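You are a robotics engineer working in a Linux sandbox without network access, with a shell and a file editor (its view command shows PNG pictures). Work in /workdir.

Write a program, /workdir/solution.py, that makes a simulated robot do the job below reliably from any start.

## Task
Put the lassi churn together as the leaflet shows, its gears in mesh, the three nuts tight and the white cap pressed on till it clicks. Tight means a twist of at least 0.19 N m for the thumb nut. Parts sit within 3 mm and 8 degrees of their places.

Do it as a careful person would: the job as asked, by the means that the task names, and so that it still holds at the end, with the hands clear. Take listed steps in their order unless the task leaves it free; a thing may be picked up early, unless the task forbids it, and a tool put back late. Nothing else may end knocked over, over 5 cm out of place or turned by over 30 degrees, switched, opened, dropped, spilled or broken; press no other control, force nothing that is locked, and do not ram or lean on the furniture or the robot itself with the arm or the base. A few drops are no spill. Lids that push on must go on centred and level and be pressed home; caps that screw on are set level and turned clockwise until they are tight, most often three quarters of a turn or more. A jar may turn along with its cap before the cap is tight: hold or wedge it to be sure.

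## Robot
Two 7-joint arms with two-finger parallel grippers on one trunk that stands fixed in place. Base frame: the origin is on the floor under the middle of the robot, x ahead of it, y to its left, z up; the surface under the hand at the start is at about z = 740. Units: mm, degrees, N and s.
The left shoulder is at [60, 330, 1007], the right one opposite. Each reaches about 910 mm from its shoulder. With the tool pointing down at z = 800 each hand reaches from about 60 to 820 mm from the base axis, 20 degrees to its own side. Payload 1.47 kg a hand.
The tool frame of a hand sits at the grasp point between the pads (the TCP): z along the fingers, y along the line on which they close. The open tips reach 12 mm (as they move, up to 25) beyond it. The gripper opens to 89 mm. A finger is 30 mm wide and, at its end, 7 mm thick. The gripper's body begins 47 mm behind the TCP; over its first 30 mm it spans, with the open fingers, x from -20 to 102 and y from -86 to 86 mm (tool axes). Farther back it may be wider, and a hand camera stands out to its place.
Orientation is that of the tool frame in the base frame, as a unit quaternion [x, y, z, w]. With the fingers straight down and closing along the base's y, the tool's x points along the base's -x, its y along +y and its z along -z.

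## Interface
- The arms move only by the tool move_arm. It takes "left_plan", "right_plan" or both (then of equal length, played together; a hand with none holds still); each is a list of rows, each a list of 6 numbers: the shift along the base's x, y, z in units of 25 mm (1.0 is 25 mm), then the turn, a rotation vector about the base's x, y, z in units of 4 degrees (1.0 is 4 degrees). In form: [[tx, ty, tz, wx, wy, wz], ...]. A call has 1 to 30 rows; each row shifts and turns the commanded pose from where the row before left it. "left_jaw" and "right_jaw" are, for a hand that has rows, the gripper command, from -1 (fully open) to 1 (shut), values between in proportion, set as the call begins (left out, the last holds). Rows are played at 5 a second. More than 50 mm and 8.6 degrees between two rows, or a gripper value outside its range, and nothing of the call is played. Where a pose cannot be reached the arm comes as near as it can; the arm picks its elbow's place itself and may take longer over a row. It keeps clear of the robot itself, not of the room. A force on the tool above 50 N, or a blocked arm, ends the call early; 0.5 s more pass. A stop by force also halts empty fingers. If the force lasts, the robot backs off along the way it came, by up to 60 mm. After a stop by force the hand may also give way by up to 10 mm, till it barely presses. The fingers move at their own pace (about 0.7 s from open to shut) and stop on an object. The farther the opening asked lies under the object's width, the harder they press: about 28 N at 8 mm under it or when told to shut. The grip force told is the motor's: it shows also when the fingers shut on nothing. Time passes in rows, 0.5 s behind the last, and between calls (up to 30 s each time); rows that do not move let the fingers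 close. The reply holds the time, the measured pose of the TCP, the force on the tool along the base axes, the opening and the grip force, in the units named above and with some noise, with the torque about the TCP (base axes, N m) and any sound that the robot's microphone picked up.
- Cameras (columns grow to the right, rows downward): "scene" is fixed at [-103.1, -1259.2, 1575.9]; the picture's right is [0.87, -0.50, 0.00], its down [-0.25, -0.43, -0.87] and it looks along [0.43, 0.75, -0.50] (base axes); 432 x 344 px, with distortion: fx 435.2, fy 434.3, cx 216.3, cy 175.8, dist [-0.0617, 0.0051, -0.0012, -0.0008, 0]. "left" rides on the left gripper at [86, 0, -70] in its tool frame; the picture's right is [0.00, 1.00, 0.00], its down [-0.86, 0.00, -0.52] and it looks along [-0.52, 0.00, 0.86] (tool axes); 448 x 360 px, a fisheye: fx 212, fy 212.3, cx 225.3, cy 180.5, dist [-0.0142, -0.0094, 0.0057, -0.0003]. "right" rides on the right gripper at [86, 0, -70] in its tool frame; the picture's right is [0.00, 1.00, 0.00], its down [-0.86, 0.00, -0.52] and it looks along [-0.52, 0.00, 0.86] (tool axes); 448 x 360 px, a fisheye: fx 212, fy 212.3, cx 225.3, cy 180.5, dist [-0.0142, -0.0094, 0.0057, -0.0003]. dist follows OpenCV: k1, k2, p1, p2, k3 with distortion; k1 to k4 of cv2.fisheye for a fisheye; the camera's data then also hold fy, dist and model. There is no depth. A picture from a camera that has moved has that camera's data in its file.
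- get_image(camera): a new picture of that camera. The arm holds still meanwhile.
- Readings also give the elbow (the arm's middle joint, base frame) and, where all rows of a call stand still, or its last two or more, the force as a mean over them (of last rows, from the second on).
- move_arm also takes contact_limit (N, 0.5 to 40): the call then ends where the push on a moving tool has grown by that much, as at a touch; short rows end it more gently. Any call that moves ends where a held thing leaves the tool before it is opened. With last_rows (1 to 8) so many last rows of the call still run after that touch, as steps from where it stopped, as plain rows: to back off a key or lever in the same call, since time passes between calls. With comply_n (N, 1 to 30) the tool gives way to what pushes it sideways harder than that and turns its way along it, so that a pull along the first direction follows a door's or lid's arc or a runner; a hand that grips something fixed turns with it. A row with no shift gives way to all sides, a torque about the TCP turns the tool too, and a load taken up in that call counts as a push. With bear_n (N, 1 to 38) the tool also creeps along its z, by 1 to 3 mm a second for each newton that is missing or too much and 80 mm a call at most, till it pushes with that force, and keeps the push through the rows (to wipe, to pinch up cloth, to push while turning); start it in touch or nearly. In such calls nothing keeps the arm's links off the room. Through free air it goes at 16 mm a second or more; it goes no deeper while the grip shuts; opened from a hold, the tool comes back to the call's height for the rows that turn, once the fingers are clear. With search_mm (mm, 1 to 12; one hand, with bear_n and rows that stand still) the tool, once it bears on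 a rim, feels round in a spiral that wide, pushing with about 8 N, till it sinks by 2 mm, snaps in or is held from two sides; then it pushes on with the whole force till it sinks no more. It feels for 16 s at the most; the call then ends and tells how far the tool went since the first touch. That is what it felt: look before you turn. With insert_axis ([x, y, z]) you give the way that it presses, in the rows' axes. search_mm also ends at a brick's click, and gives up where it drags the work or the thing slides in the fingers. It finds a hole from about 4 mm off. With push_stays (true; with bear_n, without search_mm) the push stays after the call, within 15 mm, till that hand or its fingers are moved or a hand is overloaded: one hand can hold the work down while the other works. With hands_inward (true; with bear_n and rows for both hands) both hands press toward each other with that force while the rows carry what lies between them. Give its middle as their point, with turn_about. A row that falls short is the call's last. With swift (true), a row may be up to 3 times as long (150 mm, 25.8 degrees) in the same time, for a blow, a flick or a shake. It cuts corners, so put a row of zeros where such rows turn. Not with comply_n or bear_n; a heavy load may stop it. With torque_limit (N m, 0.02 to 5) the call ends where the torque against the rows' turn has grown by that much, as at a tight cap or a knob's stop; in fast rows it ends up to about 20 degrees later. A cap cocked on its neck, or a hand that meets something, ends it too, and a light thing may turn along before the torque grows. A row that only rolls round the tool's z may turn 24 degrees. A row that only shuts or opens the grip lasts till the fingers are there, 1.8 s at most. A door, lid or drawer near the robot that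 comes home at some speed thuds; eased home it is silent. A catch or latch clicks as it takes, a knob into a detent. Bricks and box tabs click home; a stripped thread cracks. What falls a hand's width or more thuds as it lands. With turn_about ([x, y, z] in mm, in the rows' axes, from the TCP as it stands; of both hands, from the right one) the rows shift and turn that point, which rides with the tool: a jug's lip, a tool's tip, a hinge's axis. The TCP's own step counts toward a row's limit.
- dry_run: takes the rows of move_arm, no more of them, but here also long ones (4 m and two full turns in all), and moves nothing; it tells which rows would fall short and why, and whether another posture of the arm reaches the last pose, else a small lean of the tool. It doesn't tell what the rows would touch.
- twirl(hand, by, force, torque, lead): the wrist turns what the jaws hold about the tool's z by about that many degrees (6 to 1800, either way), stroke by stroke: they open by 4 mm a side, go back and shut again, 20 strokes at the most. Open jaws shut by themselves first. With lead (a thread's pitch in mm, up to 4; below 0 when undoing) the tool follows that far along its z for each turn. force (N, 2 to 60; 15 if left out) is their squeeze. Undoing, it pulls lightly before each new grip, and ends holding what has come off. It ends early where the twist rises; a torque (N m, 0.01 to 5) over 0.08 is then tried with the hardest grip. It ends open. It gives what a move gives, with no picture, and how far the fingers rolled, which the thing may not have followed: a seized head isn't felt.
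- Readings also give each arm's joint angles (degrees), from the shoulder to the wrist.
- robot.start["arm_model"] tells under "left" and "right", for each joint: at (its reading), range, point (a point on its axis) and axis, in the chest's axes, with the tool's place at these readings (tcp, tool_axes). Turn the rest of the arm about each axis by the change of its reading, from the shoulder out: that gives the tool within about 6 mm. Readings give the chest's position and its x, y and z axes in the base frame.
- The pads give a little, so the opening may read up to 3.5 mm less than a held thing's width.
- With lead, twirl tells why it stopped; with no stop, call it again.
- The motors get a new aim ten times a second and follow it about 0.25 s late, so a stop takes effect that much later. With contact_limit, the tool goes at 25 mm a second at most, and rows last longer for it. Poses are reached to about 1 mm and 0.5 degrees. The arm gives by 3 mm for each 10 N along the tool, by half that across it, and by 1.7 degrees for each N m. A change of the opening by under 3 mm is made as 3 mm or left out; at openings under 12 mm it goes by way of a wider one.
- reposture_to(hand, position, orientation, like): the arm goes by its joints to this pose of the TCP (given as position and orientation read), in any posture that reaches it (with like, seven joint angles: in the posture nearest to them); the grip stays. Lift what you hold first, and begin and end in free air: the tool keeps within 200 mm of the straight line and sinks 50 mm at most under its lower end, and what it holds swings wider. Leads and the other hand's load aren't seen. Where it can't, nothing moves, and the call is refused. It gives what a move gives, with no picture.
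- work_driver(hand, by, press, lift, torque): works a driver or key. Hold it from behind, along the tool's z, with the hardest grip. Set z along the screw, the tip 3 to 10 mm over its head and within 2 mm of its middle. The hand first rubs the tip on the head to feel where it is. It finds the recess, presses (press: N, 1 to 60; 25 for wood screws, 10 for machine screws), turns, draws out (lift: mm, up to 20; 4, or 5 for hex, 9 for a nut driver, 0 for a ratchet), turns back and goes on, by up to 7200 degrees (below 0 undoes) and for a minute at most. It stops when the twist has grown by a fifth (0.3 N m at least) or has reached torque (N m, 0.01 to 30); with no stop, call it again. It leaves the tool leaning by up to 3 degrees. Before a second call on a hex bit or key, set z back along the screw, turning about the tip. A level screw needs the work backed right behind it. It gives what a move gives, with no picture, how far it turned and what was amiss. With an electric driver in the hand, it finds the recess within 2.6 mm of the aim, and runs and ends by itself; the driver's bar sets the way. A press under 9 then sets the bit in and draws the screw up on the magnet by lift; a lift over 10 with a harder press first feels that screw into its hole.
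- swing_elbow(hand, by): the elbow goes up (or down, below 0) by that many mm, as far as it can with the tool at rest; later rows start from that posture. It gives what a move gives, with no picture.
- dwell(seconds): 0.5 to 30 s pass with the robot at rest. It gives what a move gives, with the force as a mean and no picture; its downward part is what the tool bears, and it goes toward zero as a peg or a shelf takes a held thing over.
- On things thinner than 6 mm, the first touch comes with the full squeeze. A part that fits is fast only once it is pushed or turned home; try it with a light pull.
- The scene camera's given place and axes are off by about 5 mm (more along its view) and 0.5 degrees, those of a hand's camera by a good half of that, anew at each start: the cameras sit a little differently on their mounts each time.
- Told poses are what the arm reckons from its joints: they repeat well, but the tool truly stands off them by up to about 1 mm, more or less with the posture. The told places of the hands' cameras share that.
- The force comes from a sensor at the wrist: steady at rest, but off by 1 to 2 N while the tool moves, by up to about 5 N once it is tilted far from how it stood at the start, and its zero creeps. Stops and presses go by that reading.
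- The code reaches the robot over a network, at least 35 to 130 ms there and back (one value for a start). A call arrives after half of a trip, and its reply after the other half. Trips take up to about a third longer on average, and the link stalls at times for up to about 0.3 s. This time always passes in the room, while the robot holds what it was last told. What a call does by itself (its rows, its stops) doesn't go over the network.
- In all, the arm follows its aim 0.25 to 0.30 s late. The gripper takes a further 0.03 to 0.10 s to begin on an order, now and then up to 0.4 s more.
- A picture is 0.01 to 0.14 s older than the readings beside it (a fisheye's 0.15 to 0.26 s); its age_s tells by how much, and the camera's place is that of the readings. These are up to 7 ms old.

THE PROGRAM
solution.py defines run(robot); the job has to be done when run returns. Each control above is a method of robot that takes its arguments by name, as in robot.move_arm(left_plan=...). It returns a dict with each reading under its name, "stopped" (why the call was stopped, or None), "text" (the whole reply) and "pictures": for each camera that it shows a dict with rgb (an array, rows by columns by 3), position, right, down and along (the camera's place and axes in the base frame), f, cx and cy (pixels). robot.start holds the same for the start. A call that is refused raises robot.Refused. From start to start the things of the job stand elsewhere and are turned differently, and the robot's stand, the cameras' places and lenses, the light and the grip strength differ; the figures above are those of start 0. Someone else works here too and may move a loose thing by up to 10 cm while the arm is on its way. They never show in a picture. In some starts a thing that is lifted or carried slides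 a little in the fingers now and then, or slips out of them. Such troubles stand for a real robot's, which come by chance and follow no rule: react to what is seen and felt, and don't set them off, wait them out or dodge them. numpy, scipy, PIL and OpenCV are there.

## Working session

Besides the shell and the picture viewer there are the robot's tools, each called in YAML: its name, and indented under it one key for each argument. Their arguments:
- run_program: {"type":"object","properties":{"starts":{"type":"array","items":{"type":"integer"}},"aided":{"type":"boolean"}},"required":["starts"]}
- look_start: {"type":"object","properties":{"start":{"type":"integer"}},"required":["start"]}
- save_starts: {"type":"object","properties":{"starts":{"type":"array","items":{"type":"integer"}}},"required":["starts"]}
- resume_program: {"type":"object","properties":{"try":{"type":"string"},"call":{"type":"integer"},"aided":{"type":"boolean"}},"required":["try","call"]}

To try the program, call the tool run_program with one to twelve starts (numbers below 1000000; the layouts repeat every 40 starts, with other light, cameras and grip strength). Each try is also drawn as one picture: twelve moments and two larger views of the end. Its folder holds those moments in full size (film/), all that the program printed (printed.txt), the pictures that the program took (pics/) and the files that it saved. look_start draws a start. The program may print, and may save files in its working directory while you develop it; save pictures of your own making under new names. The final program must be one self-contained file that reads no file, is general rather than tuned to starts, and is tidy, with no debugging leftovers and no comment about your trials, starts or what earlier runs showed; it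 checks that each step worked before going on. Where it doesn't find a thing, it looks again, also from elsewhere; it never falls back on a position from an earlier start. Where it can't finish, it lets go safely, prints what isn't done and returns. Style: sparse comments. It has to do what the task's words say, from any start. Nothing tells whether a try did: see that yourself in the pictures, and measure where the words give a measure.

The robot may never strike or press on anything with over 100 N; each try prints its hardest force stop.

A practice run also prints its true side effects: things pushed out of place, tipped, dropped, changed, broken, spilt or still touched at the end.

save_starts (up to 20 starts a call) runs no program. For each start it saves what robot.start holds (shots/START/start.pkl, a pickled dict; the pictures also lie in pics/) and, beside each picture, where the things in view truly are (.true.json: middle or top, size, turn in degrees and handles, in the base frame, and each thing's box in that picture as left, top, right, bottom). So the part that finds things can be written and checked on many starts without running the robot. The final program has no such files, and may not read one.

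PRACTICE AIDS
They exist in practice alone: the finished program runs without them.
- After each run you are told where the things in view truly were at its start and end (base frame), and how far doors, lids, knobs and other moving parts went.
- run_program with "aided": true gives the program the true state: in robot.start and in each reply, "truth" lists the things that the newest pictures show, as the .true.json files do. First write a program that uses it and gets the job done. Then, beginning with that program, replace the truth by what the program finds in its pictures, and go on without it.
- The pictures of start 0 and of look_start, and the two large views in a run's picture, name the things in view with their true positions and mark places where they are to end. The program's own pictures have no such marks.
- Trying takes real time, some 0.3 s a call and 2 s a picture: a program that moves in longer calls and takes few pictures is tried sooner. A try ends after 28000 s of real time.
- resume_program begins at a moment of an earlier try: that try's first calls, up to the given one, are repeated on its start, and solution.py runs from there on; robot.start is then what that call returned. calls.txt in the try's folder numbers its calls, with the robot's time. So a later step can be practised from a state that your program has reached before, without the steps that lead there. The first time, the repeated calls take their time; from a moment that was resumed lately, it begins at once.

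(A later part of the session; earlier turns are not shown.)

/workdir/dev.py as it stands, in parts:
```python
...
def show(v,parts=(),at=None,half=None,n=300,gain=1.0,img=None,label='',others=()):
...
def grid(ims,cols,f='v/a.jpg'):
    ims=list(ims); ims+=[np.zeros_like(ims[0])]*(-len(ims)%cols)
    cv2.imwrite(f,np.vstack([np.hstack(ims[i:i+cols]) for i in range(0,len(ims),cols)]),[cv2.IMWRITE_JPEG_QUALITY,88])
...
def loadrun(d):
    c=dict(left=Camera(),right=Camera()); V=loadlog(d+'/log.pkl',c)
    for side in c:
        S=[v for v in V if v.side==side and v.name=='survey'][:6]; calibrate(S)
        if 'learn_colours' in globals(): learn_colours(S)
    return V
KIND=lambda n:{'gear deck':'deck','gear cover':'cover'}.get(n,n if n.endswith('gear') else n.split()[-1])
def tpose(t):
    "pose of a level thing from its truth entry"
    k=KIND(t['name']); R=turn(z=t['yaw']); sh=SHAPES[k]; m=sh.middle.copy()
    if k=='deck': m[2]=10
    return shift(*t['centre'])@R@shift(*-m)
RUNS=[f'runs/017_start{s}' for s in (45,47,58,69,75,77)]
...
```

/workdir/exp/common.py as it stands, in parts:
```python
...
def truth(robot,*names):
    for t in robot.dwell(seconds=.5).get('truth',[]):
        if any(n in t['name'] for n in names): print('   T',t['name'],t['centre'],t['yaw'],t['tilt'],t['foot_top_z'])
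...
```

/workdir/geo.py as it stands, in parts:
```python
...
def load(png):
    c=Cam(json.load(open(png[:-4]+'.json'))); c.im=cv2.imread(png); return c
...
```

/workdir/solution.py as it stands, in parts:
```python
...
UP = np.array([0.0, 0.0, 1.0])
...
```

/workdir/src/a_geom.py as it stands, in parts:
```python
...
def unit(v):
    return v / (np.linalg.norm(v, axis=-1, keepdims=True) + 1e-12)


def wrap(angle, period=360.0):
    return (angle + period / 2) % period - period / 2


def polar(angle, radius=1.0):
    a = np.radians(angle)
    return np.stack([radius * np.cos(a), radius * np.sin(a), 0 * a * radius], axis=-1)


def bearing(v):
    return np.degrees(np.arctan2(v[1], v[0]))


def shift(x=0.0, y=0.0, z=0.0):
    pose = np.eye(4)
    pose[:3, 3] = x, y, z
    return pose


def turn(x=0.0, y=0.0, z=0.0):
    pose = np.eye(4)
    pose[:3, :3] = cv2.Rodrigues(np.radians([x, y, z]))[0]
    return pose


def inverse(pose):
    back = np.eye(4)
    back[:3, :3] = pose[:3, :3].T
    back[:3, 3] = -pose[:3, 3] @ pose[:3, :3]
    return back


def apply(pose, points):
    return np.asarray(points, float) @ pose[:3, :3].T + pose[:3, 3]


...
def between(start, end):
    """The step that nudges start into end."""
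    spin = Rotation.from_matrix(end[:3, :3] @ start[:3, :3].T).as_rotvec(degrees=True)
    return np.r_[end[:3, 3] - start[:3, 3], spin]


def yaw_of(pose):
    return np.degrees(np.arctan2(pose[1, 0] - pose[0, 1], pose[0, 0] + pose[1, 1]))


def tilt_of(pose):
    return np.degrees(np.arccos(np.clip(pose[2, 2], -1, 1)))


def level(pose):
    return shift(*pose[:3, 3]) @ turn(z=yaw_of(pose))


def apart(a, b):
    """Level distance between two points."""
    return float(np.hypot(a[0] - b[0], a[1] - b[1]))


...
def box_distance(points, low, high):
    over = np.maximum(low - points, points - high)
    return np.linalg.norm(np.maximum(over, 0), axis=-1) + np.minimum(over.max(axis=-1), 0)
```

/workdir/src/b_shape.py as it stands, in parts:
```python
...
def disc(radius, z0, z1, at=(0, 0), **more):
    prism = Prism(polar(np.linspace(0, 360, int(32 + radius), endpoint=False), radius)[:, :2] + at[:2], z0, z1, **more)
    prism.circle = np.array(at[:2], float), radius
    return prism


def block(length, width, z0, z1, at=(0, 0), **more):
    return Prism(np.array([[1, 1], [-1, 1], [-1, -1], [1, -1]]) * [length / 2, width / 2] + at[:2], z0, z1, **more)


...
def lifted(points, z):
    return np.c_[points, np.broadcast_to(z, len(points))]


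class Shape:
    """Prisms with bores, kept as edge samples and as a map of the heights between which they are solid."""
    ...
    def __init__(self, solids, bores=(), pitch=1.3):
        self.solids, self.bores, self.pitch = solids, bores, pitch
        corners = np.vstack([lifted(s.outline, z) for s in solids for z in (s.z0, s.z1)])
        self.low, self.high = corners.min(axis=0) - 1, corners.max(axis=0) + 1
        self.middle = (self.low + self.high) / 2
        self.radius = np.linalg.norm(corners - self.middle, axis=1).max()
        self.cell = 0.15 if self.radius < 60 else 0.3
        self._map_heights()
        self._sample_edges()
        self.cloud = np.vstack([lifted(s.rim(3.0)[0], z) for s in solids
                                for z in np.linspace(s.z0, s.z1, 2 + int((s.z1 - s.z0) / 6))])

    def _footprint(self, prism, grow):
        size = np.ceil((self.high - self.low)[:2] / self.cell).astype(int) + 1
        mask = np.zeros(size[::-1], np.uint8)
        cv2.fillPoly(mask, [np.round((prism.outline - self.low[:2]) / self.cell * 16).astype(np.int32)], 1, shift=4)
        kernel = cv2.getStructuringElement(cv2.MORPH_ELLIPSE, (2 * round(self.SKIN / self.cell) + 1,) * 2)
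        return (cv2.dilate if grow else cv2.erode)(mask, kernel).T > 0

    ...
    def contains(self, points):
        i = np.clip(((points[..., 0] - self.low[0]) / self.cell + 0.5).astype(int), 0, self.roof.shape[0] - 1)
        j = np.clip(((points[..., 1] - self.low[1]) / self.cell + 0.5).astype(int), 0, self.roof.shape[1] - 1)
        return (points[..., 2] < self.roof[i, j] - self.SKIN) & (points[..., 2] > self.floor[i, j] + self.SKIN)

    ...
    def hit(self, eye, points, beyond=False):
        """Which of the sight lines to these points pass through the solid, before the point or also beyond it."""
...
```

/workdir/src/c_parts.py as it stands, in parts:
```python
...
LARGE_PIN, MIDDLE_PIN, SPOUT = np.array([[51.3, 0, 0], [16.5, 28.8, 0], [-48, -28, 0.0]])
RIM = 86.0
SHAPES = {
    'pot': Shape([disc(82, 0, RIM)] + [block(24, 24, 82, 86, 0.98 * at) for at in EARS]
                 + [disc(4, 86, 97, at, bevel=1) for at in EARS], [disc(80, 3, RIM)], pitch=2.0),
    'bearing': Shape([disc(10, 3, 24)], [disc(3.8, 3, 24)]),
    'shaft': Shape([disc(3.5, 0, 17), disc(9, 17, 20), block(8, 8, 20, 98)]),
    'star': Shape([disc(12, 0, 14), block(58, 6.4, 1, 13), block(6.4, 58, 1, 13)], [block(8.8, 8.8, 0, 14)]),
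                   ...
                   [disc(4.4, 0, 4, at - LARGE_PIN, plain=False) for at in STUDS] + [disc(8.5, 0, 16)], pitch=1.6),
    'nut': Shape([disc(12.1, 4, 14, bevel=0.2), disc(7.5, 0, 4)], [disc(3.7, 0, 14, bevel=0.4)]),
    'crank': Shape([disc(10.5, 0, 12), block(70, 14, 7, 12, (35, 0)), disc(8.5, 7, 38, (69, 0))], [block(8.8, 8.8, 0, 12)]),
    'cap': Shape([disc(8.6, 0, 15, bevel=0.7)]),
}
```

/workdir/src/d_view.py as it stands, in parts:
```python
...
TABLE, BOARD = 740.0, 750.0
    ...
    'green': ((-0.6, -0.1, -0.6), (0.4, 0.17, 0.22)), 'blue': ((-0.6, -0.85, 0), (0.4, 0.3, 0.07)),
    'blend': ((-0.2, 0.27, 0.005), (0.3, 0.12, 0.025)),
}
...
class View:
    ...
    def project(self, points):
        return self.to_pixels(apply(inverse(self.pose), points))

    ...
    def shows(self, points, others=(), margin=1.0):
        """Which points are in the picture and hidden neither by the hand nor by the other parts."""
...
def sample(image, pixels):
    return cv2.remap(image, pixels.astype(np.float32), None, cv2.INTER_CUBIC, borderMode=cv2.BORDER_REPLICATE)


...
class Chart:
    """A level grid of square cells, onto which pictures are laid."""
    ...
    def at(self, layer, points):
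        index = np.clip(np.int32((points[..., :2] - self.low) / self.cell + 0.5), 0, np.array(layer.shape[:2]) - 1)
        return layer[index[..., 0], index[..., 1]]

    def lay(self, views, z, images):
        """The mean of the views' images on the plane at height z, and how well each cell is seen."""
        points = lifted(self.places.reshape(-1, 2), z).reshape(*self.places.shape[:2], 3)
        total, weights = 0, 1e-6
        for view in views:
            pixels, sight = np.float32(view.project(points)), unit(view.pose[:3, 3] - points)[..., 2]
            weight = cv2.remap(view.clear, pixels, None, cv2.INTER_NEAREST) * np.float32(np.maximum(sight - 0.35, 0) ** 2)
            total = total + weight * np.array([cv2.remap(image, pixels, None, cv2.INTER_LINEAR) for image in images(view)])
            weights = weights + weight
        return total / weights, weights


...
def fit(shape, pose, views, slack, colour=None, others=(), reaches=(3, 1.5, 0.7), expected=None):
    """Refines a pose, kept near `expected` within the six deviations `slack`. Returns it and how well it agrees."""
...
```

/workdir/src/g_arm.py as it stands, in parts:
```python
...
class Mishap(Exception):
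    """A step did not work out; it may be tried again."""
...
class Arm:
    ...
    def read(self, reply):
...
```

View /workdir/v/a.jpg

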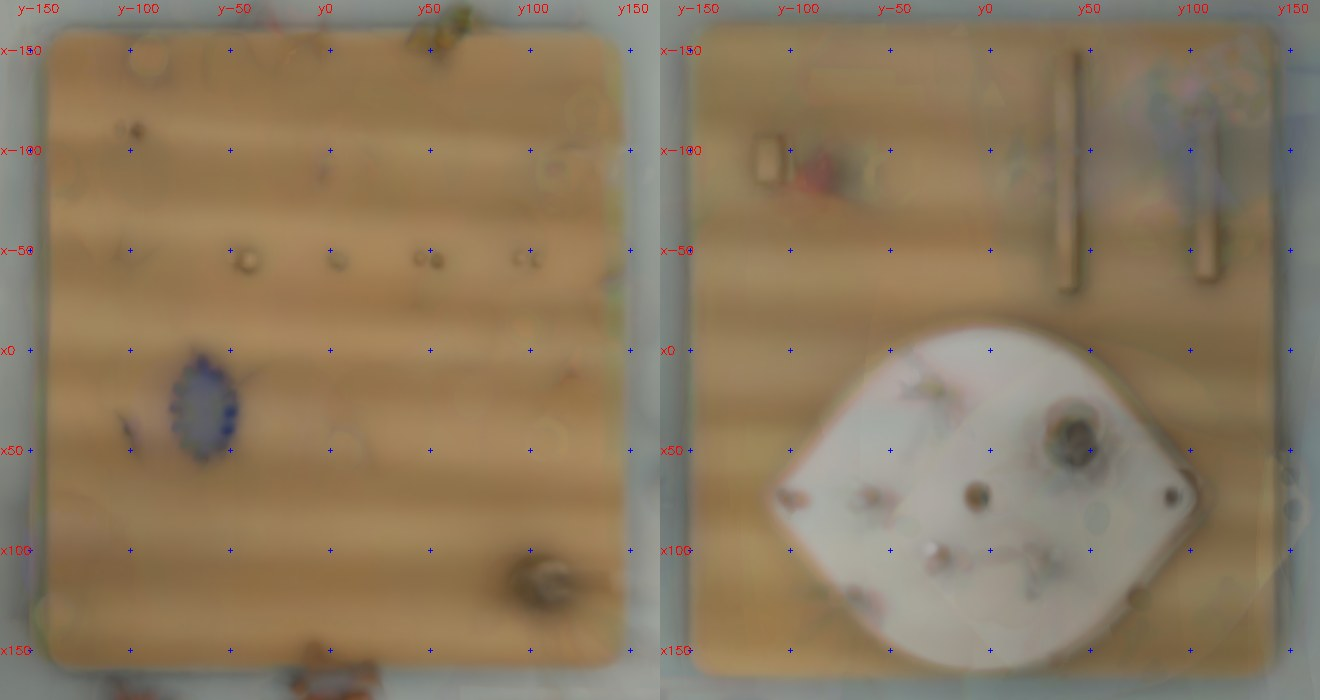

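```bash
cd /workdir && python3 - <<'E'
s=open('src/c_parts.py').read()
i=s.index("    'nut': Shape(")
s=s[:i]+'''    'nut': Shape([disc(12.1, 4, 14, bevel=0.2), disc(7.5, 0, 4)], [disc(3.7, 0, 14, bevel=0.4)]),
    'crank': Shape([disc(10.5, 0, 12), block(70, 14, 7, 12, (35, 0)), disc(8.5, 7, 38, (69, 0))], [block(8.8, 8.8, 0, 12)]),
    'cap': Shape([disc(8.8, 0, 15.3, bevel=0.7)], [disc(3.2, 0, 10)]),
    'gear board': Shape([block(320, 290, -10, 0), disc(12, 0, 21, HOLDER), disc(5.5, 0, 8, (-45, -45))]
                        + [disc(3.5, 0, 7, at) for at in ((-45, 0), (-45, 50), (-45, 100), (-110, -100))], pitch=5),
    'deck board': Shape([block(330, 290, -10, 0), block(24, 12, 0, 8, (-95, -115))]
                        + [block(120, 10, 0, 8, (-90, y)) for y in (35, 105)], pitch=5),
}
PAINT = {'star': 'brown', 'sleeve': 'white cream steel', 'cap': 'white cream steel', 'small gear': 'orange', 'middle gear': 'green',
         'large gear': 'blue', 'spacer': 'black', 'nut': 'brass', 'crank': 'red', 'deck': 'cream white',
         'gear board': 'wood', 'deck board': 'wood'}
# The least turn about its axis that leaves a part looking the same; round parts have none.
PERIOD = {'pot': 180, 'shaft': 90, 'star': 90, 'deck': 360, 'small gear': 180, 'middle gear': 30, 'large gear': 180,
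          'cover': 360, 'crank': 360}
REVERSIBLE = 'star', 'sleeve', 'spacer'


class Part:
    def __init__(self, kind, pose):
        self.kind, self.pose = kind, pose
        self.shape, self.colour = SHAPES[kind], PAINT.get(kind)


'''
s=s.replace("RIM = 86.0\n","RIM = 86.0\nHOLDER = np.array([115, 100, 1.0])\n")
open('src/c_parts.py','w').write(s)
s=open('src/b_shape.py').read()
s=s.replace('''
    def _footprint(''','''        points = np.random.default_rng(0).uniform(self.low, self.high, (4000, 3))
        self.bulk = points[self.contains(points)][:300]

    def _footprint(''',1)
open('src/b_shape.py','w').write(s)
s=open('src/d_view.py').read()
s=s.replace("(0.3, 0.12, 0.025)),","(0.3, 0.12, 0.025)), 'glass': ((-0.15, -0.08, 0.025), (0.22, 0.05, 0.018)),")
open('src/d_view.py','w').write(s)
E
cat > src/e_find.py <<'E'
# ---------------------------------------------------------------- finding things

# Radius of the patch of colour that a part makes on a chart.
PATCH = {'star': 26, 'sleeve': 11, 'cap': 9, 'small gear': 16, 'middle gear': 19, 'large gear': 28, 'spacer': 8, 'nut': 12}


def stencil(chart, layer, outline, yaws, count=1, border=8.0, contrast=1.0):
    """Where an outline covers most of a layer and its border least, as (score, level pose), the best first."""
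    half = int((np.linalg.norm(outline, axis=1).max() + border) / chart.cell) + 4
    scores = []
    for yaw in yaws:
        inside = np.zeros((2 * half + 1,) * 2, np.uint8)
        cv2.fillPoly(inside, [np.int32(np.round(apply(turn(z=yaw), lifted(outline, 0))[:, 1::-1] / chart.cell)) + half], 1)
        gap = ndimage.distance_transform_edt(1 - inside) * chart.cell
        around = (gap > 3) & (gap <= 3 + border)
        scores.append(cv2.filter2D(layer, -1, np.float32(inside / inside.sum() - contrast * around / around.sum())))
    best, found = np.max(scores, axis=0), []
    for _ in range(count):
        cell = np.unravel_index(np.argmax(best), best.shape)
        found.append((float(best[cell]), shift(*chart.places[cell]) @ turn(z=yaws[np.argmax([s[cell] for s in scores])])))
        best[np.linalg.norm(chart.places - chart.places[cell], axis=2) < 1.7 * np.linalg.norm(outline, axis=1).mean()] = -1
    return found


def spots(kind, chart, views, allowed, z=756.0):
    """Places where the views show a patch like this part's, as (score, point), the best first."""
    (layer,), _ = chart.lay(views, z, lambda view: [view.mask(PAINT[kind])])
    if kind == 'crank':
        found = stencil(chart, layer, block(84, 16, 0, 0).outline, np.arange(0, 180, 12), 4)
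    else:
        found = stencil(chart, layer, disc(PATCH[kind], 0, 0).outline, [0], 14, contrast=1.5)
    return [(score, apply(pose, z * UP)) for score, pose in found if score > 0.12 and allowed(pose[:3, 3])]


def middle_of_patch(kind, views, point):
    """Where the sight lines through the middles of the part's patches meet."""
    for _ in range(3):
        normal, pull = 0.004 * np.eye(3), 0.004 * point
        for view in views:
            eye = view.pose[:3, 3]
            weights = view.mask(PAINT[kind]) * view.clear
            pixels = np.argwhere(weights > 0.3)
            rays = view.rays(pixels[:, ::-1])
            near = np.linalg.norm(np.cross(rays, point - eye), axis=1) < SHAPES[kind].radius + 5
            if near.any():
                ray = unit(weights[tuple(pixels[near].T)] @ rays[near])
                normal += np.eye(3) - np.outer(ray, ray)
                pull += eye - ray * (ray @ eye)
        point = np.linalg.solve(normal, pull)
    return point


def overlap(kind, pose, view):
    """How well the part's silhouette and its patch of colour coincide, from 0 to 1."""
    shape, eye, back = SHAPES[kind], view.pose[:3, 3], inverse(pose)
    middle = apply(pose, shape.middle)
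    size = 1.2 * shape.radius * view.focal[0] / np.linalg.norm(middle - eye)
    pixels = view.project(middle) + size * np.dstack(np.mgrid[-1:1:36j, -1:1:36j])
    covered = shape.hit(apply(back, eye), apply(back, eye + view.rays(pixels).reshape(-1, 3)), True).reshape(36, 36)
    clear, mask = (np.clip(sample(image, pixels), 0, 1) for image in (view.clear, view.mask(PAINT[kind])))
    return (clear * covered * mask).sum() / ((clear * np.maximum(covered, mask)).sum() + 1)


def attitudes(kind):
    """Ways in which a part may be lying."""
    period, step = PERIOD.get(kind, 1), {'small gear': 9, 'middle gear': 7.5, 'large gear': 5}.get(kind, 12)
    tilts = (0, 14, 28) if kind == 'star' else (0, 20, 38, 58, 90) if kind in REVERSIBLE else (0, 18, 36, 58, 90, 118, 150, 180)
    for tilt in tilts:
        for way in np.arange(0, 360, 360 if tilt % 180 == 0 else 45 if tilt < 25 else 24):
            for yaw in np.arange(0, period, step):
                yield turn(*polar(way, tilt)) @ turn(z=yaw)


def right_way_up(kind, pose):
    if kind in REVERSIBLE and pose[2, 2] < 0:
        return pose @ shift(z=2 * SHAPES[kind].middle[2]) @ turn(x=180)
    return pose


def recognise(kind, views, point, ground):
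    """The pose of a part that lies near a point, and how well it agrees with the views; ground gives heights."""
    shape, colour = SHAPES[kind], PAINT[kind]
    middle = middle_of_patch(kind, views, point)
    poses = shift(*middle) @ np.array(list(attitudes(kind))) @ shift(*-shape.bulk.mean(axis=0))
    points = np.einsum('kij,nj->kni', poses[:, :3, :3], shape.bulk[:120]) + poses[:, None, :3, 3]
    poses = poses[np.argsort(-sum(sample(view.mask(colour), view.project(points)).mean(axis=1) for view in views))]

    def settled(pose, slack, reaches=(2.5, 1.2)):
        pose, score = fit(shape, pose, views, slack, colour, reaches=reaches)
        cloud = apply(pose, shape.cloud)
        afloat = abs((cloud[:, 2] - ground(cloud)).min())
        return score + 0.5 * np.mean([overlap(kind, pose, view) for view in views]) - 0.01 * np.clip(afloat - 2.5, 0, 12), pose

    def best(trials):
        return max(trials, key=lambda trial: trial[0])

    def polished(trials, slack):
        score, pose = best(settled(pose, slack, (1.2, 0.6)) for _, pose in sorted(trials, key=lambda trial: -trial[0])[:3])
        if kind in ('small gear', 'large gear'):
            turns = np.arange(0, 180, 36 if kind == 'small gear' else 20)
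            score, pose = best(settled(pose @ turn(z=angle), slack, (0.6,)) for angle in turns)
        return score, pose

    upright, free = (4, 4, 0.7, 0.3, 0.3, 8), (4, 4, 4, 15, 15, 15)
    standing = [shift(z=z - pose[2, 3]) @ pose for pose in poses[poses[:, 2, 2] > 0.999][:4]
                for z in {float(ground(middle + polar(way, 3))) for way in (0, 90, 180, 270)}]
    score, pose = polished([settled(pose, upright) for pose in standing], upright)
    score, pose = best([(score + 0.035, pose), polished([settled(pose, free) for pose in poses[:24]], free)])
    return right_way_up(kind, pose), score


def find_plate(kind, chart, views, allowed):
    """The pose of the deck or the cover, and how well it agrees with the views."""
    shape = SHAPES[kind]
    z, colour = (762, PAINT['deck']) if kind == 'deck' else (756, 'glass steel white')
    (layer,), _ = chart.lay(views, z, lambda view: [view.mask(colour)])
    layer, trials = np.float32(layer * allowed(chart.places)), []
    starts = [stencil(chart, layer, shape.solids[0].outline, np.arange(first, first + 60, 5))[0] for first in range(0, 360, 60)]
    for _, start in sorted(starts, key=lambda found: -found[0])[:3]:
        pose, _ = fit(shape, shift(z=z) @ start, views, (6, 6, 5, 5, 5, 5), PAINT.get(kind), reaches=(7, 4, 2))
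        trials.append(fit(shape, pose, views, (4, 4, 4, 5, 5, 3), reaches=(3, 1.5, 0.7)))
    return max(trials, key=lambda trial: trial[1])


def find_pot(chart, views, allowed):
    """The pose of the open pot, and how well it agrees with the views."""
    shape, slack = SHAPES['pot'], (8, 8, 0.5, 0.1, 0.1, 5)
    layer = sum(chart.lay(views, TABLE + z, lambda view: [view.mask('steel glass black')])[0][0] for z in (3, RIM))
    (_, pose), = stencil(chart, np.float32(layer * allowed(chart.places)), shape.solids[0].outline, [0], border=20, contrast=0.7)
    pose = shift(z=TABLE) @ pose
    views = facing(views, apply(pose, RIM * UP), 3)
    pose, _ = fit(shape, pose, views, slack, reaches=(12, 6, 3))
    pose, _ = max((fit(shape, pose @ turn(z=yaw), views, slack, reaches=(3,)) for yaw in range(0, 180, 4)), key=lambda t: t[1])
    return fit(shape, pose, views, slack)


def find_boards(chart, views):
    (layer,), _ = chart.lay(views, BOARD, lambda view: [view.mask('wood')])
    found = stencil(chart, layer, block(322, 288, 0, 0).outline, np.arange(-20, 21, 2.0), 2, border=15)
    boards = []
    for kind, (_, pose) in zip(('gear board', 'deck board'), sorted(found, key=lambda f: f[1][1, 3])):
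        pose = shift(z=BOARD) @ pose
        pose, _ = fit(SHAPES[kind], pose, facing(views, pose[:3, 3], 4), (5, 5, 0.1, 0.01, 0.01, 2), 'wood', reaches=(5, 2))
        boards.append(Part(kind, pose))
    return boards


def facing(views, point, count):
    """The views that show a point best."""
    def merit(view):
        eye = view.pose[:3, 3]
        return view.shows(point + polar(np.arange(0, 360, 45), 40)).mean() * (eye[2] - point[2]) / np.linalg.norm(eye - point) ** 3
    return sorted(views, key=merit)[::-1][:count]


E
cat > t_find.py <<'E'
exec(open('dev.py').read())
for d in RUNS[int(sys.argv[1])::2]:
    A=loadrun(d); V=[v for v in A if v.name=='survey']; C=Chart((250,-650),(1050,700),2.); T=pickle.load(open(d+'/truth.pkl','rb')); t0=time.time()
    tt=lambda k:[t for t in T.values() if KIND(t['name'])==k]
    B=find_boards(C,V); front=B[0].pose[0,3]-195; ok=lambda p:(p[...,0]>front)&((p[...,0]<front+385)|(p[...,1]<B[0].pose[1,3]+70))
    pot,s=find_pot(C,V,ok); e=between(tpose(tt('pot')[0]),pot); o=f"{d[-2:]} shaft {apply(B[0].pose,HOLDER)[:2]-tt('shaft')[0]['centre'][:2]} pot {e[:2]} {wrap(yaw_of(pot)-tt('pot')[0]['yaw'],180):.1f} {s:.2f}"
    ok2=lambda p:ok(p)&(np.linalg.norm(p[...,:2]-pot[:2,3],axis=-1)>110)
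    for k in 'deck','cover':
        t=tt(k)[0]; p,s=find_plate(k,C,facing(V,np.array(t['centre']),3),ok2); o+=f" {k} {between(tpose(t),p)[[0,1,2,5]].round(1)} {tilt_of(p):.0f}/{t['tilt']} {s:.2f}"
    o+=f' {time.time()-t0:.0f}s\n  '
    for k in list(PATCH)+['crank']:
        o+=k+':'+' '.join(f"{s:.2f}"+(f"({e:.0f})" if (e:=min([apart(p,t['centre']) for t in tt(k)]+[99]))<20 else '?') for s,p in spots(k,C,V,ok2)[:5])+'; '
    print(o)
E
export OMP_NUM_THREADS=1 OPENBLAS_NUM_THREADS=1; timeout 550 python3 t_find.py 0 & timeout 550 python3 t_find.py 1; wait
```

```text
47 shaft [-0.47 -1.89] pot [ 1.11 -0.84] 0.2 0.44 deck [ 0.7  1.  -0.3  0.4] 5/5 0.65 cover [ 2.7 -0.6  0.1 -0.3] 5/4 0.53 8s
  star:0.46(2) 0.37(6) 0.23?; sleeve:0.78? 0.72? 0.72? 0.66? 0.62?; cap:0.78? 0.69? 0.68? 0.65? 0.62?; small gear:0.41(2); middle gear:0.84(3); large gear:0.84(2) 0.22? 0.19? 0.17? 0.14?; spacer:0.62(1) 0.57(2) 0.26? 0.25(6) 0.20?; nut:0.87? 0.78(3) 0.78(2); crank:0.67(2); 
69 shaft [ 2.53 -0.88] pot [ 38.08 -35.82] -85.6 0.14 deck [ 1.4  0.7 -1.4 -0.3] 0/0 0.63 cover [0.4 0.7 0.  0.1] 1/0 0.58 7s
  star:0.43(4) 0.42(6) 0.20?; sleeve:0.65? 0.54? 0.53? 0.52? 0.49?; cap:0.62? 0.60? 0.56? 0.55? 0.51?; small gear:0.58(2); middle gear:0.84(4); large gear:0.87(1) 0.25? 0.22? 0.18? 0.14?; spacer:0.64(4) 0.63(2) 0.61(3) 0.47? 0.26?; nut:0.83? 0.78(3) 0.58(3); crank:0.80(4); 
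77 shaft [ 0.21 -1.3 ] pot [ 0.11 -0.98] 0.2 0.51 deck [-0.  -1.  -0.7  0.3] 1/0 0.69 cover [-0.7 -0.3  0.1  0.3] 1/0 0.56 7s
  star:0.44(2) 0.40(5) 0.14?; sleeve:0.79? 0.77? 0.74? 0.74? 0.63?; cap:0.79? 0.69? 0.69? 0.68? 0.67?; small gear:0.56(5); middle gear:0.85(0); large gear:0.85(1) 0.22? 0.22? 0.16? 0.15?; spacer:0.60(1) 0.59(4) 0.52(1) 0.21? 0.20?; nut:0.83(1) 0.83(0) 0.82? 0.13?; crank:0.62(9); 
45 shaft [-0.75  2.13] pot [-0.62  2.03] 0.3 0.49 deck [-2.2  1.9 -1.4 -0. ] 0/0 0.62 cover [-1.1  0.4  7.2  0.1] 13/12 0.44 8s
  star:0.43(3) 0.40(4) 0.19?; sleeve:0.73? 0.70? 0.65? 0.63? 0.58(4); cap:0.69? 0.68? 0.67? 0.67? 0.66?; small gear:0.59(2); middle gear:0.83(0); large gear:0.88(2) 0.31? 0.27? 0.24? 0.19?; spacer:0.69(1) 0.65(1) 0.38(1) 0.37? 0.37?; nut:0.89(2) 0.82(2) 0.58(3); crank:0.82(3); 
58 shaft [0.99 0.77] pot [ 0.15 -0.23] 0.1 0.47 deck [-0.7  1.2 -1.3 -0.2] 0/0 0.59 cover [ 0.3  1.2 -0.6  0.2] 1/0 0.50 8s
  star:0.47(3) 0.40(1) 0.14?; sleeve:0.64? 0.60? 0.55? 0.49(2) 0.47?; cap:0.76? 0.60? 0.46? 0.45? 0.43?; small gear:0.69(1) 0.22?; middle gear:0.86(1); large gear:0.87(2) 0.24? 0.23? 0.15? 0.14?; spacer:0.64(1) 0.61(0) 0.56(1) 0.27? 0.26?; nut:0.81(1) 0.79? 0.58(1); crank:0.77(3); 
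75 shaft [-0.2  -0.49] pot [-0.42  1.15] 0.4 0.47 deck [-1.9  0.2 -1.1 -0.3] 0/0 0.62 cover [-0.2  0.7  6.2  0.1] 13/12 0.43 7s
  star:0.41(1) 0.40(4) 0.17?; sleeve:0.69? 0.69? 0.66? 0.61? 0.55(1); cap:0.68? 0.68? 0.65? 0.65? 0.65?; small gear:0.64(2) 0.16?; middle gear:0.85(1); large gear:0.87(1) 0.32? 0.27? 0.23? 0.18?; spacer:0.70(1) 0.69(1) 0.37? 0.32? 0.29?; nut:0.66(4) 0.62? 0.56(1); crank:0.63(1); 
```

```bash
cd /workdir && cat > /tmp/a.py <<'E'
exec(open('dev.py').read())
o=[]
for s in range(40):
    T={}
    for f in glob.glob(f'shots/{s}/pics/*.true.json'):
        for t in json.load(open(f))['things']: T[t['name']]=t
    t=T['gear deck']; p=apply(tpose(t),SPOUT); o.append((round(apart(p,(60,330))),s,round(wrap(t['yaw']+120-bearing(p[:2]-(60,330)),180)),t['tilt']))
print(sorted(o)[-8:]); print([a for a in o if abs(a[2])<25])
for d in RUNS[:3]:
    V=[v for v in loadrun(d) if v.name=='survey']; C=Chart((250,-650),(1100,700),2.)
    (g,),w=C.lay(V,741,lambda v:[v.mask('table wood blend')]); layer=np.float32((1-g)*(w>.003)*(C.places[...,0]>600))
    (s,p),=stencil(C,layer,block(50,430,0,0,(25,0)).outline,np.arange(-20,21,2.),border=10)
    r=[]
    for tilt in 20,30,40,45:
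        q,sc=fit(Shape([block(266/np.cos(np.radians(tilt)),428,-1,0,(133/np.cos(np.radians(tilt)),0))],pitch=6),shift(z=741)@p@turn(y=tilt-90),V,(8,8,1,.3,6,3),'white cream',reaches=(15,8,4,2)); r.append((round(90-tilt_of(q)),round(sc,2),q[:2,3].round().tolist()))
    print(d[-2:],round(s,2),p[:2,3],yaw_of(p).round(),r)
E
timeout 500 python3 /tmp/a.py
```

```text
[(621, 25, 21, 0), (624, 20, 25, 0), (637, 26, 25, 0), (651, 29, 16, 0), (678, 21, 22, 0), (712, 18, 22, 0), (719, 38, 2, 6), (722, 4, -70, 0)]
[(489, 2, 12, 0), (527, 3, 20, 0), (502, 6, 13, 0), (545, 11, 16, 0), (487, 13, 4, 0), (612, 17, 17, 0), (712, 18, 22, 0), (543, 19, 16, 0), (678, 21, 22, 0), (588, 22, 14, 0), (537, 23, 24, 0), (621, 25, 21, 0), (546, 27, 10, 0), (651, 29, 16, 0), (487, 31, 23, 0), (520, 33, 22, 0), (580, 36, 22, 0), (528, 37, 18, 0), (719, 38, 2, 6), (569, 39, 23, 0)]
45 0.42 [810.  24.] -4.0 [(26, 0.49, [808.0, 18.0]), (26, 0.49, [809.0, 19.0]), (26, 0.47, [809.0, 21.0]), (26, 0.47, [809.0, 20.0])]
47 0.35 [732.  60.] -2.0 [(28, 0.43, [731.0, 59.0]), (28, 0.43, [731.0, 60.0]), (28, 0.43, [732.0, 62.0]), (28, 0.43, [731.0, 62.0])]
58 0.42 [820. 162.] 0.0 [(29, 0.47, [817.0, 164.0]), (29, 0.47, [817.0, 164.0]), (29, 0.51, [817.0, 164.0]), (29, 0.51, [817.0, 164.0])]
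```

```bash
cd /workdir && python3 - <<'E'
s=open('src/e_find.py').read()
i=s.index('def spots('); j=s.index('def middle_of_patch')
s=s[:i]+'''def spots(kind, chart, views, heights, bare):
    """Patches like this part's with bare ground around them, as (score, point), the best first."""
    found = []
    for z in heights:
        (layer,), _ = chart.lay(views, z, lambda view: [view.mask(PAINT[kind])])
        if kind == 'crank':
            patches = stencil(chart, layer, block(84, 16, 0, 0).outline, np.arange(0, 180, 12), 4)
        else:
            patches = stencil(chart, layer * (bare > 0.2), disc(PATCH[kind], 0, 0).outline, [0], 12, contrast=1.5)
        for score, pose in patches:
            point = apply(pose, z * UP)
            found.append((score * min(1, chart.at(bare, point) / 0.55) * (1.6 if kind == 'star' else 1), point))
    found.sort(key=lambda spot: -spot[0])
    return [(score, point) for k, (score, point) in enumerate(found)
            if score > 0.12 and all(apart(point, other) > 1.5 * PATCH.get(kind, 25) for _, other in found[:k])]


'''+s[j:]
s=s.replace('''        afloat = abs((cloud[:, 2] - ground(cloud)).min())
''','''        afloat = max((cloud[:, 2] - ground(cloud, 3)).min(), (ground(cloud, -3) - cloud[:, 2]).max())
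''')
s=s.replace("for z in {float(ground(middle + polar(way, 3))) for way in (0, 90, 180, 270)}]","for z in {float(ground(middle, grow)) for grow in (-4, 4)}]")
i=s.index("    layer = sum(chart.lay(views, TABLE + z"); j=s.index("    pose = shift(z=TABLE) @ pose")
s=s[:i]+'''
    def edginess(view):
        slope = np.hypot(*np.gradient(view.tones[..., 0]))
        return [slope / (slope + 0.03), view.mask('steel glass black')]

    (edges, steel), _ = chart.lay(views, TABLE + RIM, edginess)
    radius = np.hypot(*np.mgrid[-48:49, -48:49]) * chart.cell
    rim, beside, within = (zone / zone.sum() for zone in (abs(radius - 80) < 3, abs(abs(radius - 80) - 10) < 4, radius < 76))
    scores = cv2.filter2D(edges, -1, rim - beside) + 0.15 * cv2.filter2D(steel, -1, within) - ~allowed(chart.places)
    pose = shift(*chart.places[np.unravel_index(np.argmax(scores), scores.shape)], TABLE)
'''+s[j:].split('\n',1)[1]
s=s.replace("reaches=(12, 6, 3))","reaches=(6, 3))")
s=s.replace('''        pose, _ = fit(shape, shift(z=z) @ start, views, (6, 6, 5, 5, 5, 5), PAINT.get(kind), reaches=(7, 4, 2))
        trials.append(fit(shape, pose, views,''','''        near = facing(views, apply(start, z * UP), 3)
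        pose, _ = fit(shape, shift(z=z) @ start, near, (6, 6, 5, 5, 5, 5), PAINT.get(kind), reaches=(7, 4, 2))
        trials.append(fit(shape, pose, near,''')
open('src/e_find.py','w').write(s)
s=open('src/c_parts.py').read()
s=s.replace("[disc(80, 3, RIM)]","[disc(78.3, 3, RIM)]")
s=s.replace('''        self.shape, self.colour = SHAPES[kind], PAINT.get(kind)
''','''        self.shape, self.colour = SHAPES[kind], PAINT.get(kind)
        self.sure = sure  # the pose is measured, not guessed from a patch of colour

    @property
    def middle(self):
        return apply(self.pose, self.shape.middle)
''').replace("def __init__(self, kind, pose):","def __init__(self, kind, pose, sure=True):")
s=s.replace("REVERSIBLE =","COUNT = {'star': 2, 'spacer': 3, 'nut': 3}\nREVERSIBLE =")
open('src/c_parts.py','w').write(s)
E
cat > src/f_bench.py <<'E'
# ---------------------------------------------------------------- the bench

class Bench:
    """What is known of the table and the things on it."""

    def __init__(self, views):
        self.chart = chart = Chart((250, -720), (1100, 760), 2.0)
        self.loose, self.built = [], []
        (bare,), seen = chart.lay(views, TABLE + 1, lambda view: [view.mask('table wood blend')])
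        seen = seen > 0.003
        rows = (bare * seen).sum(axis=1) / (seen.sum(axis=1) + 1)
        self.front = chart.places[np.argmax(ndimage.minimum_filter1d(rows, 7) > 0.5), 0, 0] - 6
        strange = (1 - bare) * seen * (chart.places[..., 0] > self.front + 30)
        (_, self.leaflet), = stencil(chart, np.float32(strange * (chart.places[..., 0] > self.front + 200)),
                                     block(50, 430, 0, 0, (25, 0)).outline, np.arange(-20, 21, 2.0), border=10)
        self.clutter = np.zeros(bare.shape, bool)
        self.take_stock(views)
        strange = (strange > 0.75) & ~self.covered(chart.places, 45) & (self.leaflet_distance(chart.places) > 30)
        self.clutter = ndimage.binary_dilation(ndimage.binary_opening(strange, np.ones((11, 11))), iterations=5)

    def take_stock(self, views):
        """Finds everything anew in views of the whole table."""
        self.boards = find_boards(self.chart, views)
        self.loose = [part for part in self.loose if part.kind not in ('deck', 'cover', 'shaft')]
        if self.fitted('deck'):
            deck = self.fitted('deck')[0]
            pose, score = find_plate('deck', self.chart, views, self.on_table, deck.pose[2, 3])
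            if score > 0.3:
                self.shift_churn(level(pose) @ inverse(level(deck.pose)))
        else:
            pose, score = find_pot(self.chart, views, self.on_table)
            if score < 0.25:
                raise Mishap('the pot is not to be seen')
            if self.built:
                pose = pose @ turn(z=180 * round((yaw_of(self.pot.pose) - yaw_of(pose)) / 180))
                self.shift_churn(pose @ inverse(self.pot.pose))
            else:
                self.built.append(Part('pot', pose))
        if self.wanted('shaft'):
            self.loose.append(Part('shaft', self.boards[0].pose @ shift(*HOLDER), False))
        for kind, z in ('deck', BOARD + 12), ('cover', BOARD + 6):
            if self.wanted(kind):
                pose, score = find_plate(kind, self.chart, views, lambda p: self.on_table(p) & ~self.covered(p, 4, 60), z)
                if score > 0.28:
                    self.loose.append(Part(kind, pose))
        self.track(self.chart, views)

    def track(self, chart, views):
        """Forgets the small parts that the views no longer show, and notes those that are new."""
        (bare,), seen = chart.lay(views, BOARD, lambda view: [view.mask('table wood blend')])
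        open_ground = self.on_table(chart.places) & ~self.covered(chart.places, 3, 60)
        for kinds in [[kind] for kind in PAINT if kind in PATCH and kind not in WHITE] + [['crank'], WHITE]:
            kinds = [kind for kind in kinds if self.wanted(kind)]
            if not kinds:
                continue
            size = int((2 * PATCH.get(kinds[0], 25) + 36) / chart.cell)
            found = spots(kinds[0], chart, views, (TABLE + 8, BOARD + 8), ndimage.uniform_filter(bare, size))
            found = [(score, point) for score, point in found if chart.at(open_ground, point) and chart.at(seen, point) > 0.01]
            self.loose = [part for part in self.loose if part.kind not in kinds or not chart.holds(part.middle, 25)
                          or chart.at(seen, part.middle + polar(np.arange(0, 360, 60), 15)).min() < 0.1
                          or any(apart(part.middle, point) < 0.5 * part.shape.radius + 6 for _, point in found)]
            for score, point in found:
                lacking = sum(map(self.wanted, kinds)) > sum(part.kind in kinds for part in self.loose)
                if (score > 0.45 or lacking and score > 0.17) and all(apart(point, part.middle) > 15 for part in self.loose):
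                    self.loose.append(Part(kinds[0], shift(*point - SHAPES[kinds[0]].middle * [1, 1, 0] - 8 * UP), False))

    @property
    def pot(self):
        return self.built[0]

    def fitted(self, kind):
        return [part for part in self.built if part.kind == kind]

    def wanted(self, kind):
        return COUNT.get(kind, 1) - len(self.fitted(kind))

    def shift_churn(self, change, first=0):
        for part in self.built[first:]:
            part.pose = change @ part.pose

    def leaflet_distance(self, points, z=TABLE):
        """Level distance from the leaning leaflet, as it stands at height z."""
        local = (points[..., :2] - self.leaflet[:2, 3]) @ self.leaflet[:2, :2]
        return box_distance(local, np.array([0.43 * (z - TABLE), -220]), np.array([400, 220]))

    def on_table(self, points):
        return (points[..., 0] > self.front - 4) & (self.leaflet_distance(points) > 4) & ~self.chart.at(self.clutter, points)

    def covered(self, points, margin, least_radius=0):
        """Which points lie under or by a known thing."""
        heights = paint(self.chart, [part for part in self.built + self.loose if part.shape.radius > least_radius])
        return self.chart.at(ndimage.distance_transform_edt(heights <= TABLE) * self.chart.cell, points) < margin

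    def ground(self, points, grow=0):
        """Height of the flat support under points, with the supports' edges moved out by `grow`."""
        height = np.full(points.shape[:-1], TABLE)
        for board in self.boards:
            inside = abs(apply(inverse(board.pose), points)[..., :2]) < board.shape.high[:2] - 1 + grow
            height = np.where(inside.all(axis=-1), BOARD, height)
        for deck in self.fitted('deck'):
            height = np.where(np.linalg.norm((points - deck.pose[:3, 3])[..., :2], axis=-1) < 86 + grow, deck.pose[2, 3], height)
        return height

    def heights(self, chart, without=()):
        heights = paint(chart, [part for part in self.boards + self.built + self.loose if part not in without])
        local = (chart.places - self.leaflet[:2, 3]) @ self.leaflet[:2, :2]
        leaflet = np.clip((local[..., 0] + 3) / 0.43, 0, 280) * (abs(local[..., 1]) < 222)
        return np.float32(np.maximum(heights, TABLE + np.maximum(leaflet, 45 * self.chart.at(self.clutter, chart.places))))

    def free_spots(self, part, shoulders, shun=None):
        """Roomy flat places for setting a part down within reach of these shoulders, the best first."""
        places, heights = self.chart.places, self.heights(self.chart, [part])
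        steps = ndimage.maximum_filter(heights, 3) > ndimage.minimum_filter(heights, 3) + 1
        steps |= (places[..., 0] < self.front + 30) | (abs(places[..., 1] - self.pot.pose[1, 3]) > 440)
        if shun is not None:
            steps |= shun(places)
        flat, roomy, open_air = (ndimage.distance_transform_edt(~blocked) * self.chart.cell
                                 for blocked in (steps, heights > BOARD + 9, heights > BOARD + 40))
        size = np.linalg.norm(part.shape.cloud[:, :2] - part.shape.middle[:2], axis=1).max()
        merit = np.minimum(flat - size, 22) + 0.6 * np.minimum(roomy - size, 55) + 0.3 * np.minimum(open_air, 120)
        merit[flat < size + 5] = -1e4
        for shoulder in shoulders:
            reach = np.linalg.norm(places - shoulder[:2], axis=2)
            merit -= 0.05 * abs(reach - 500) + 1e4 * ((reach > 690) | (reach < 330))
        found = []
        for _ in range(8):
            cell = np.unravel_index(np.argmax(merit), merit.shape)
            if merit[cell] > -1e3:
                found.append(np.r_[places[cell], heights[cell]])
            merit[np.linalg.norm(places - places[cell], axis=2) < 45] = -1e4
        return found


def paint(chart, parts):
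    """The heights of these parts over the table."""
    patches = []
    for part in parts:
        for prism in part.shape.solids if part.sure else [disc(part.shape.girth + 4, 0, part.shape.high[2] + 8, part.shape.middle)]:
            corners = apply(part.pose, np.vstack([lifted(prism.outline, z) for z in (prism.z0, prism.z1)]))
            hull = cv2.convexHull(np.int32((corners[:, :2] - chart.low)[:, ::-1] / chart.cell * 8))
            patches.append((corners[:, 2].max(), hull, part.kind == 'pot' and prism is part.shape.solids[0]))
    heights = np.full(chart.places.shape[:2], TABLE, np.float32)
    for top, hull, hollow in sorted(patches, key=lambda patch: patch[0]):
        cv2.fillConvexPoly(heights, hull, TABLE + 4 if hollow else top, shift=3)
        if hollow:
            cv2.polylines(heights, [hull], True, top, int(6 / chart.cell), shift=3)
    return heights


E
python3 - <<'E'
import re
s=open('/workdir/src/e_find.py').read()
s=s.replace("def find_plate(kind, chart, views, allowed):","def find_plate(kind, chart, views, allowed, z):").replace('''    shape = SHAPES[kind]
    z, colour = (762, PAINT['deck']) if kind == 'deck' else (756, 'glass steel white')
''','''    shape, colour = SHAPES[kind], PAINT.get(kind, 'glass steel white')
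''').replace("\n\n\ndef stencil","\nWHITE = 'sleeve', 'cap'\n\n\ndef stencil")
open('/workdir/src/e_find.py','w').write(s)
s=open('/workdir/src/d_view.py').read()
s=s.replace('''    def lay(self''','''    def holds(self, point, margin):
        return box_distance(point[:2], self.low, self.places[-1, -1]) < -margin

    def lay(self''')
open('/workdir/src/d_view.py','w').write(s)
s=open('/workdir/src/b_shape.py').read()
s=s.replace("        self.cell = 0.15","        self.girth = np.linalg.norm((corners - self.middle)[:, :2], axis=1).max()\n        self.cell = 0.15")
open('/workdir/src/b_shape.py','w').write(s)
s=open('/workdir/src/f_bench.py').read()
s=s.replace("        size = np.linalg.norm(part.shape.cloud[:, :2] - part.shape.middle[:2], axis=1).max()\n","        size = part.shape.girth\n")
open('/workdir/src/f_bench.py','w').write(s)
E
cat > t_find.py <<'E'
exec(open('dev.py').read())
ims=[]
for d in RUNS[int(sys.argv[1])::2]:
    A=loadrun(d); V=[v for v in A if v.name=='survey']; T=pickle.load(open(d+'/truth.pkl','rb')); t0=time.time()
    tt=lambda k:[t for t in T.values() if KIND(t['name'])==k]
    B=Bench(V); e=between(tpose(tt('pot')[0]),B.pot.pose)
    o=f"{d[-2:]} {time.time()-t0:.0f}s front {B.front-B.boards[0].pose[0,3]:.0f} leaf {B.leaflet[:2,3]} clut {B.clutter.sum()} pot {e[:2]} {wrap(yaw_of(B.pot.pose)-tt('pot')[0]['yaw'],180):.1f} "
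    o+=' '.join(p.kind[:3]+(f"{e:.0f}" if (e:=min([apart(p.middle,t['centre']) for t in tt(p.kind)]+[99]))<20 else f'?{p.middle[:2].round()}') for p in B.loose)+'\n   '
    t0=time.time()
    for k,t in T.items():
        kind=KIND(k[0]); vs=[v for v in A if v.name==k]
        if kind in PATCH or kind=='crank':
            p,s=recognise(kind,vs,np.array(t['centre'])+[3,-3,0],B.ground); err=np.linalg.norm(apply(p,SHAPES[kind].middle)-t['centre']); dy=wrap(yaw_of(p)-t['yaw'],{180:90}.get(PERIOD[kind],PERIOD[kind])) if kind in PERIOD else 0
            if t['tilt']>5 or tilt_of(p)>2 or err>2.5 or abs(dy)>2 or s<.8:
                o+=f"{kind[:3]} {tilt_of(p):.0f}/{t['tilt']} e{err:.1f} y{dy:.0f} s{s:.2f}; "
                if abs(tilt_of(p)-t['tilt'])>4 or t['tilt']>30 or abs(dy)>3: ims+=[show(v,[Part(kind,p)],n=170,gain=1.4,label=f"{d[-2:]} {tilt_of(p):.0f}/{t['tilt']}") for v in vs]
            for v in vs: v.__dict__.pop('masks',None)
    print(o,f'{time.time()-t0:.0f}s')
pickle.dump(ims,open(f'/tmp/ims{sys.argv[1]}.pkl','wb'))
E
cat > both.sh <<'E'
export OMP_NUM_THREADS=1 OPENBLAS_NUM_THREADS=1; rm -f v/a.jpg /tmp/ims?.pkl; timeout 560 python3 $1 0 & timeout 560 python3 $1 1; wait
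python3 -c "
exec(open('dev.py').read())
a=sum((pickle.load(open(f'/tmp/ims{i}.pkl','rb')) for i in (0,1)),[]); grid(a[:48],1400//a[0].shape[1])"
E
bash both.sh t_find.py
```

```text
47 14s front -196 leaf [732.  60.] clut 3854 pot [ 1.23 -0.25] 0.1 sha2 dec2 cov2 sta3 sta1 sma4 mid2 lar2 spa1 spa2 spa3 nut?[ 388. -188.] nut2 nut3 cra2 sle?[ 568. -156.] sle2 sle?[ 798. -582.]
   sle 85/90 e2.8 y0 s0.68; lar 1/0 e2.0 y10 s0.90; spa 7/0 e2.2 y0 s0.85; spa 88/90 e2.1 y0 s0.80; cra 3/6 e1.6 y-0 s0.98;  11s
69 13s front -189 leaf [838. 156.] clut 15377 pot [1.32 0.16] 0.2 sha3 dec1 cov1 sta4 sta4 sma2 mid3 lar1 spa2 spa3 spa2 nut?[ 586. -240.] nut3 nut3 cra2 sle3 sle?[ 906. -482.] sle?[630. -28.]
   sta 0/0 e4.6 y-0 s1.12; sta 0/0 e3.8 y-0 s1.10; mid 0/0 e2.7 y0 s0.99; lar 0/0 e1.3 y10 s1.00; spa 3/0 e1.5 y0 s1.08; cra 8/6 e3.7 y-1 s0.94;  11s
77 14s front -197 leaf [758.  34.] clut 4687 pot [ 0.02 -1.15] 0.3 sha1 dec1 cov1 sta1 sta2 sma3 mid2 lar1 spa2 spa1 spa1 nut1 nut2 nut?[ 502. -316.] cra9 sle1 sle?[ 800. -582.] sle?[ 396. -314.]
   sle 0/0 e2.7 y0 s0.82; sma 37/35 e1.5 y0 s0.77; spa 2/0 e1.4 y0 s1.02; cra 113/113 e7.2 y4 s0.81;  12s
45 14s front -199 leaf [810.  24.] clut 4940 pot [-1.51  1.88] 0.4 sha2 dec3 cov2 sta3 sta3 sma0 mid2 lar1 spa1 spa1 spa1 nut2 nut2 nut2 cra3 sle4 sle?[ 646. -264.]
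   sta 11/11 e2.1 y1 s1.00; mid 20/20 e0.4 y2 s0.89; spa 3/0 e0.5 y0 s1.09; cra 22/20 e5.9 y-1 s0.79; nut 0/180 e3.5 y0 s1.10; nut 0/0 e4.1 y0 snan;  11s
58 14s front -198 leaf [820. 162.] clut 13393 pot [-0.41 -0.01] 0.6 sha1 dec1 cov0 sta3 sta5 sma1 mid1 lar2 spa1 spa0 spa1 nut1 nut?[ 506. -126.] nut1 cra3 sle?[ 560. -252.] sle2 sle?[ 906. -480.]
   sta 12/13 e3.9 y0 s0.97; sta 14/15 e3.0 y-1 s0.87; spa 3/0 e0.4 y0 s0.95; spa 3/0 e0.1 y0 s1.00; cra 23/13 e8.8 y-174 s0.62; nut 57/56 e0.9 y0 s1.01;  12s
75 15s front -199 leaf [798.  10.] clut 4182 pot [-1.2   0.31] 0.2 sha1 dec2 cov1 sta1 sta4 sma2 mid1 lar1 spa1 spa1 spa4 nut1 nut2 nut?[ 426. -368.] cra3 sle1 sle?[ 728. -414.]
   sta 17/17 e5.0 y-1 s0.89; sta 0/0 e3.7 y-0 s1.00; lar 0/0 e1.1 y10 s0.98; spa 88/90 e0.6 y0 s0.73; spa 3/0 e0.8 y0 s1.01; cra 4/6 e2.6 y1 s0.93; nut 58/53 e0.5 y0 s1.00; nut 38/38 e0.5 y0 s1.09;  12s
numpy/_core/fromnumeric.py:3860: RuntimeWarning: Mean of empty slice.
  return _methods._mean(a, axis=axis, dtype=dtype,
numpy/_core/_methods.py:144: RuntimeWarning: invalid value encountered in scalar divide
  ret = ret.dtype.type(ret / rcount)
```

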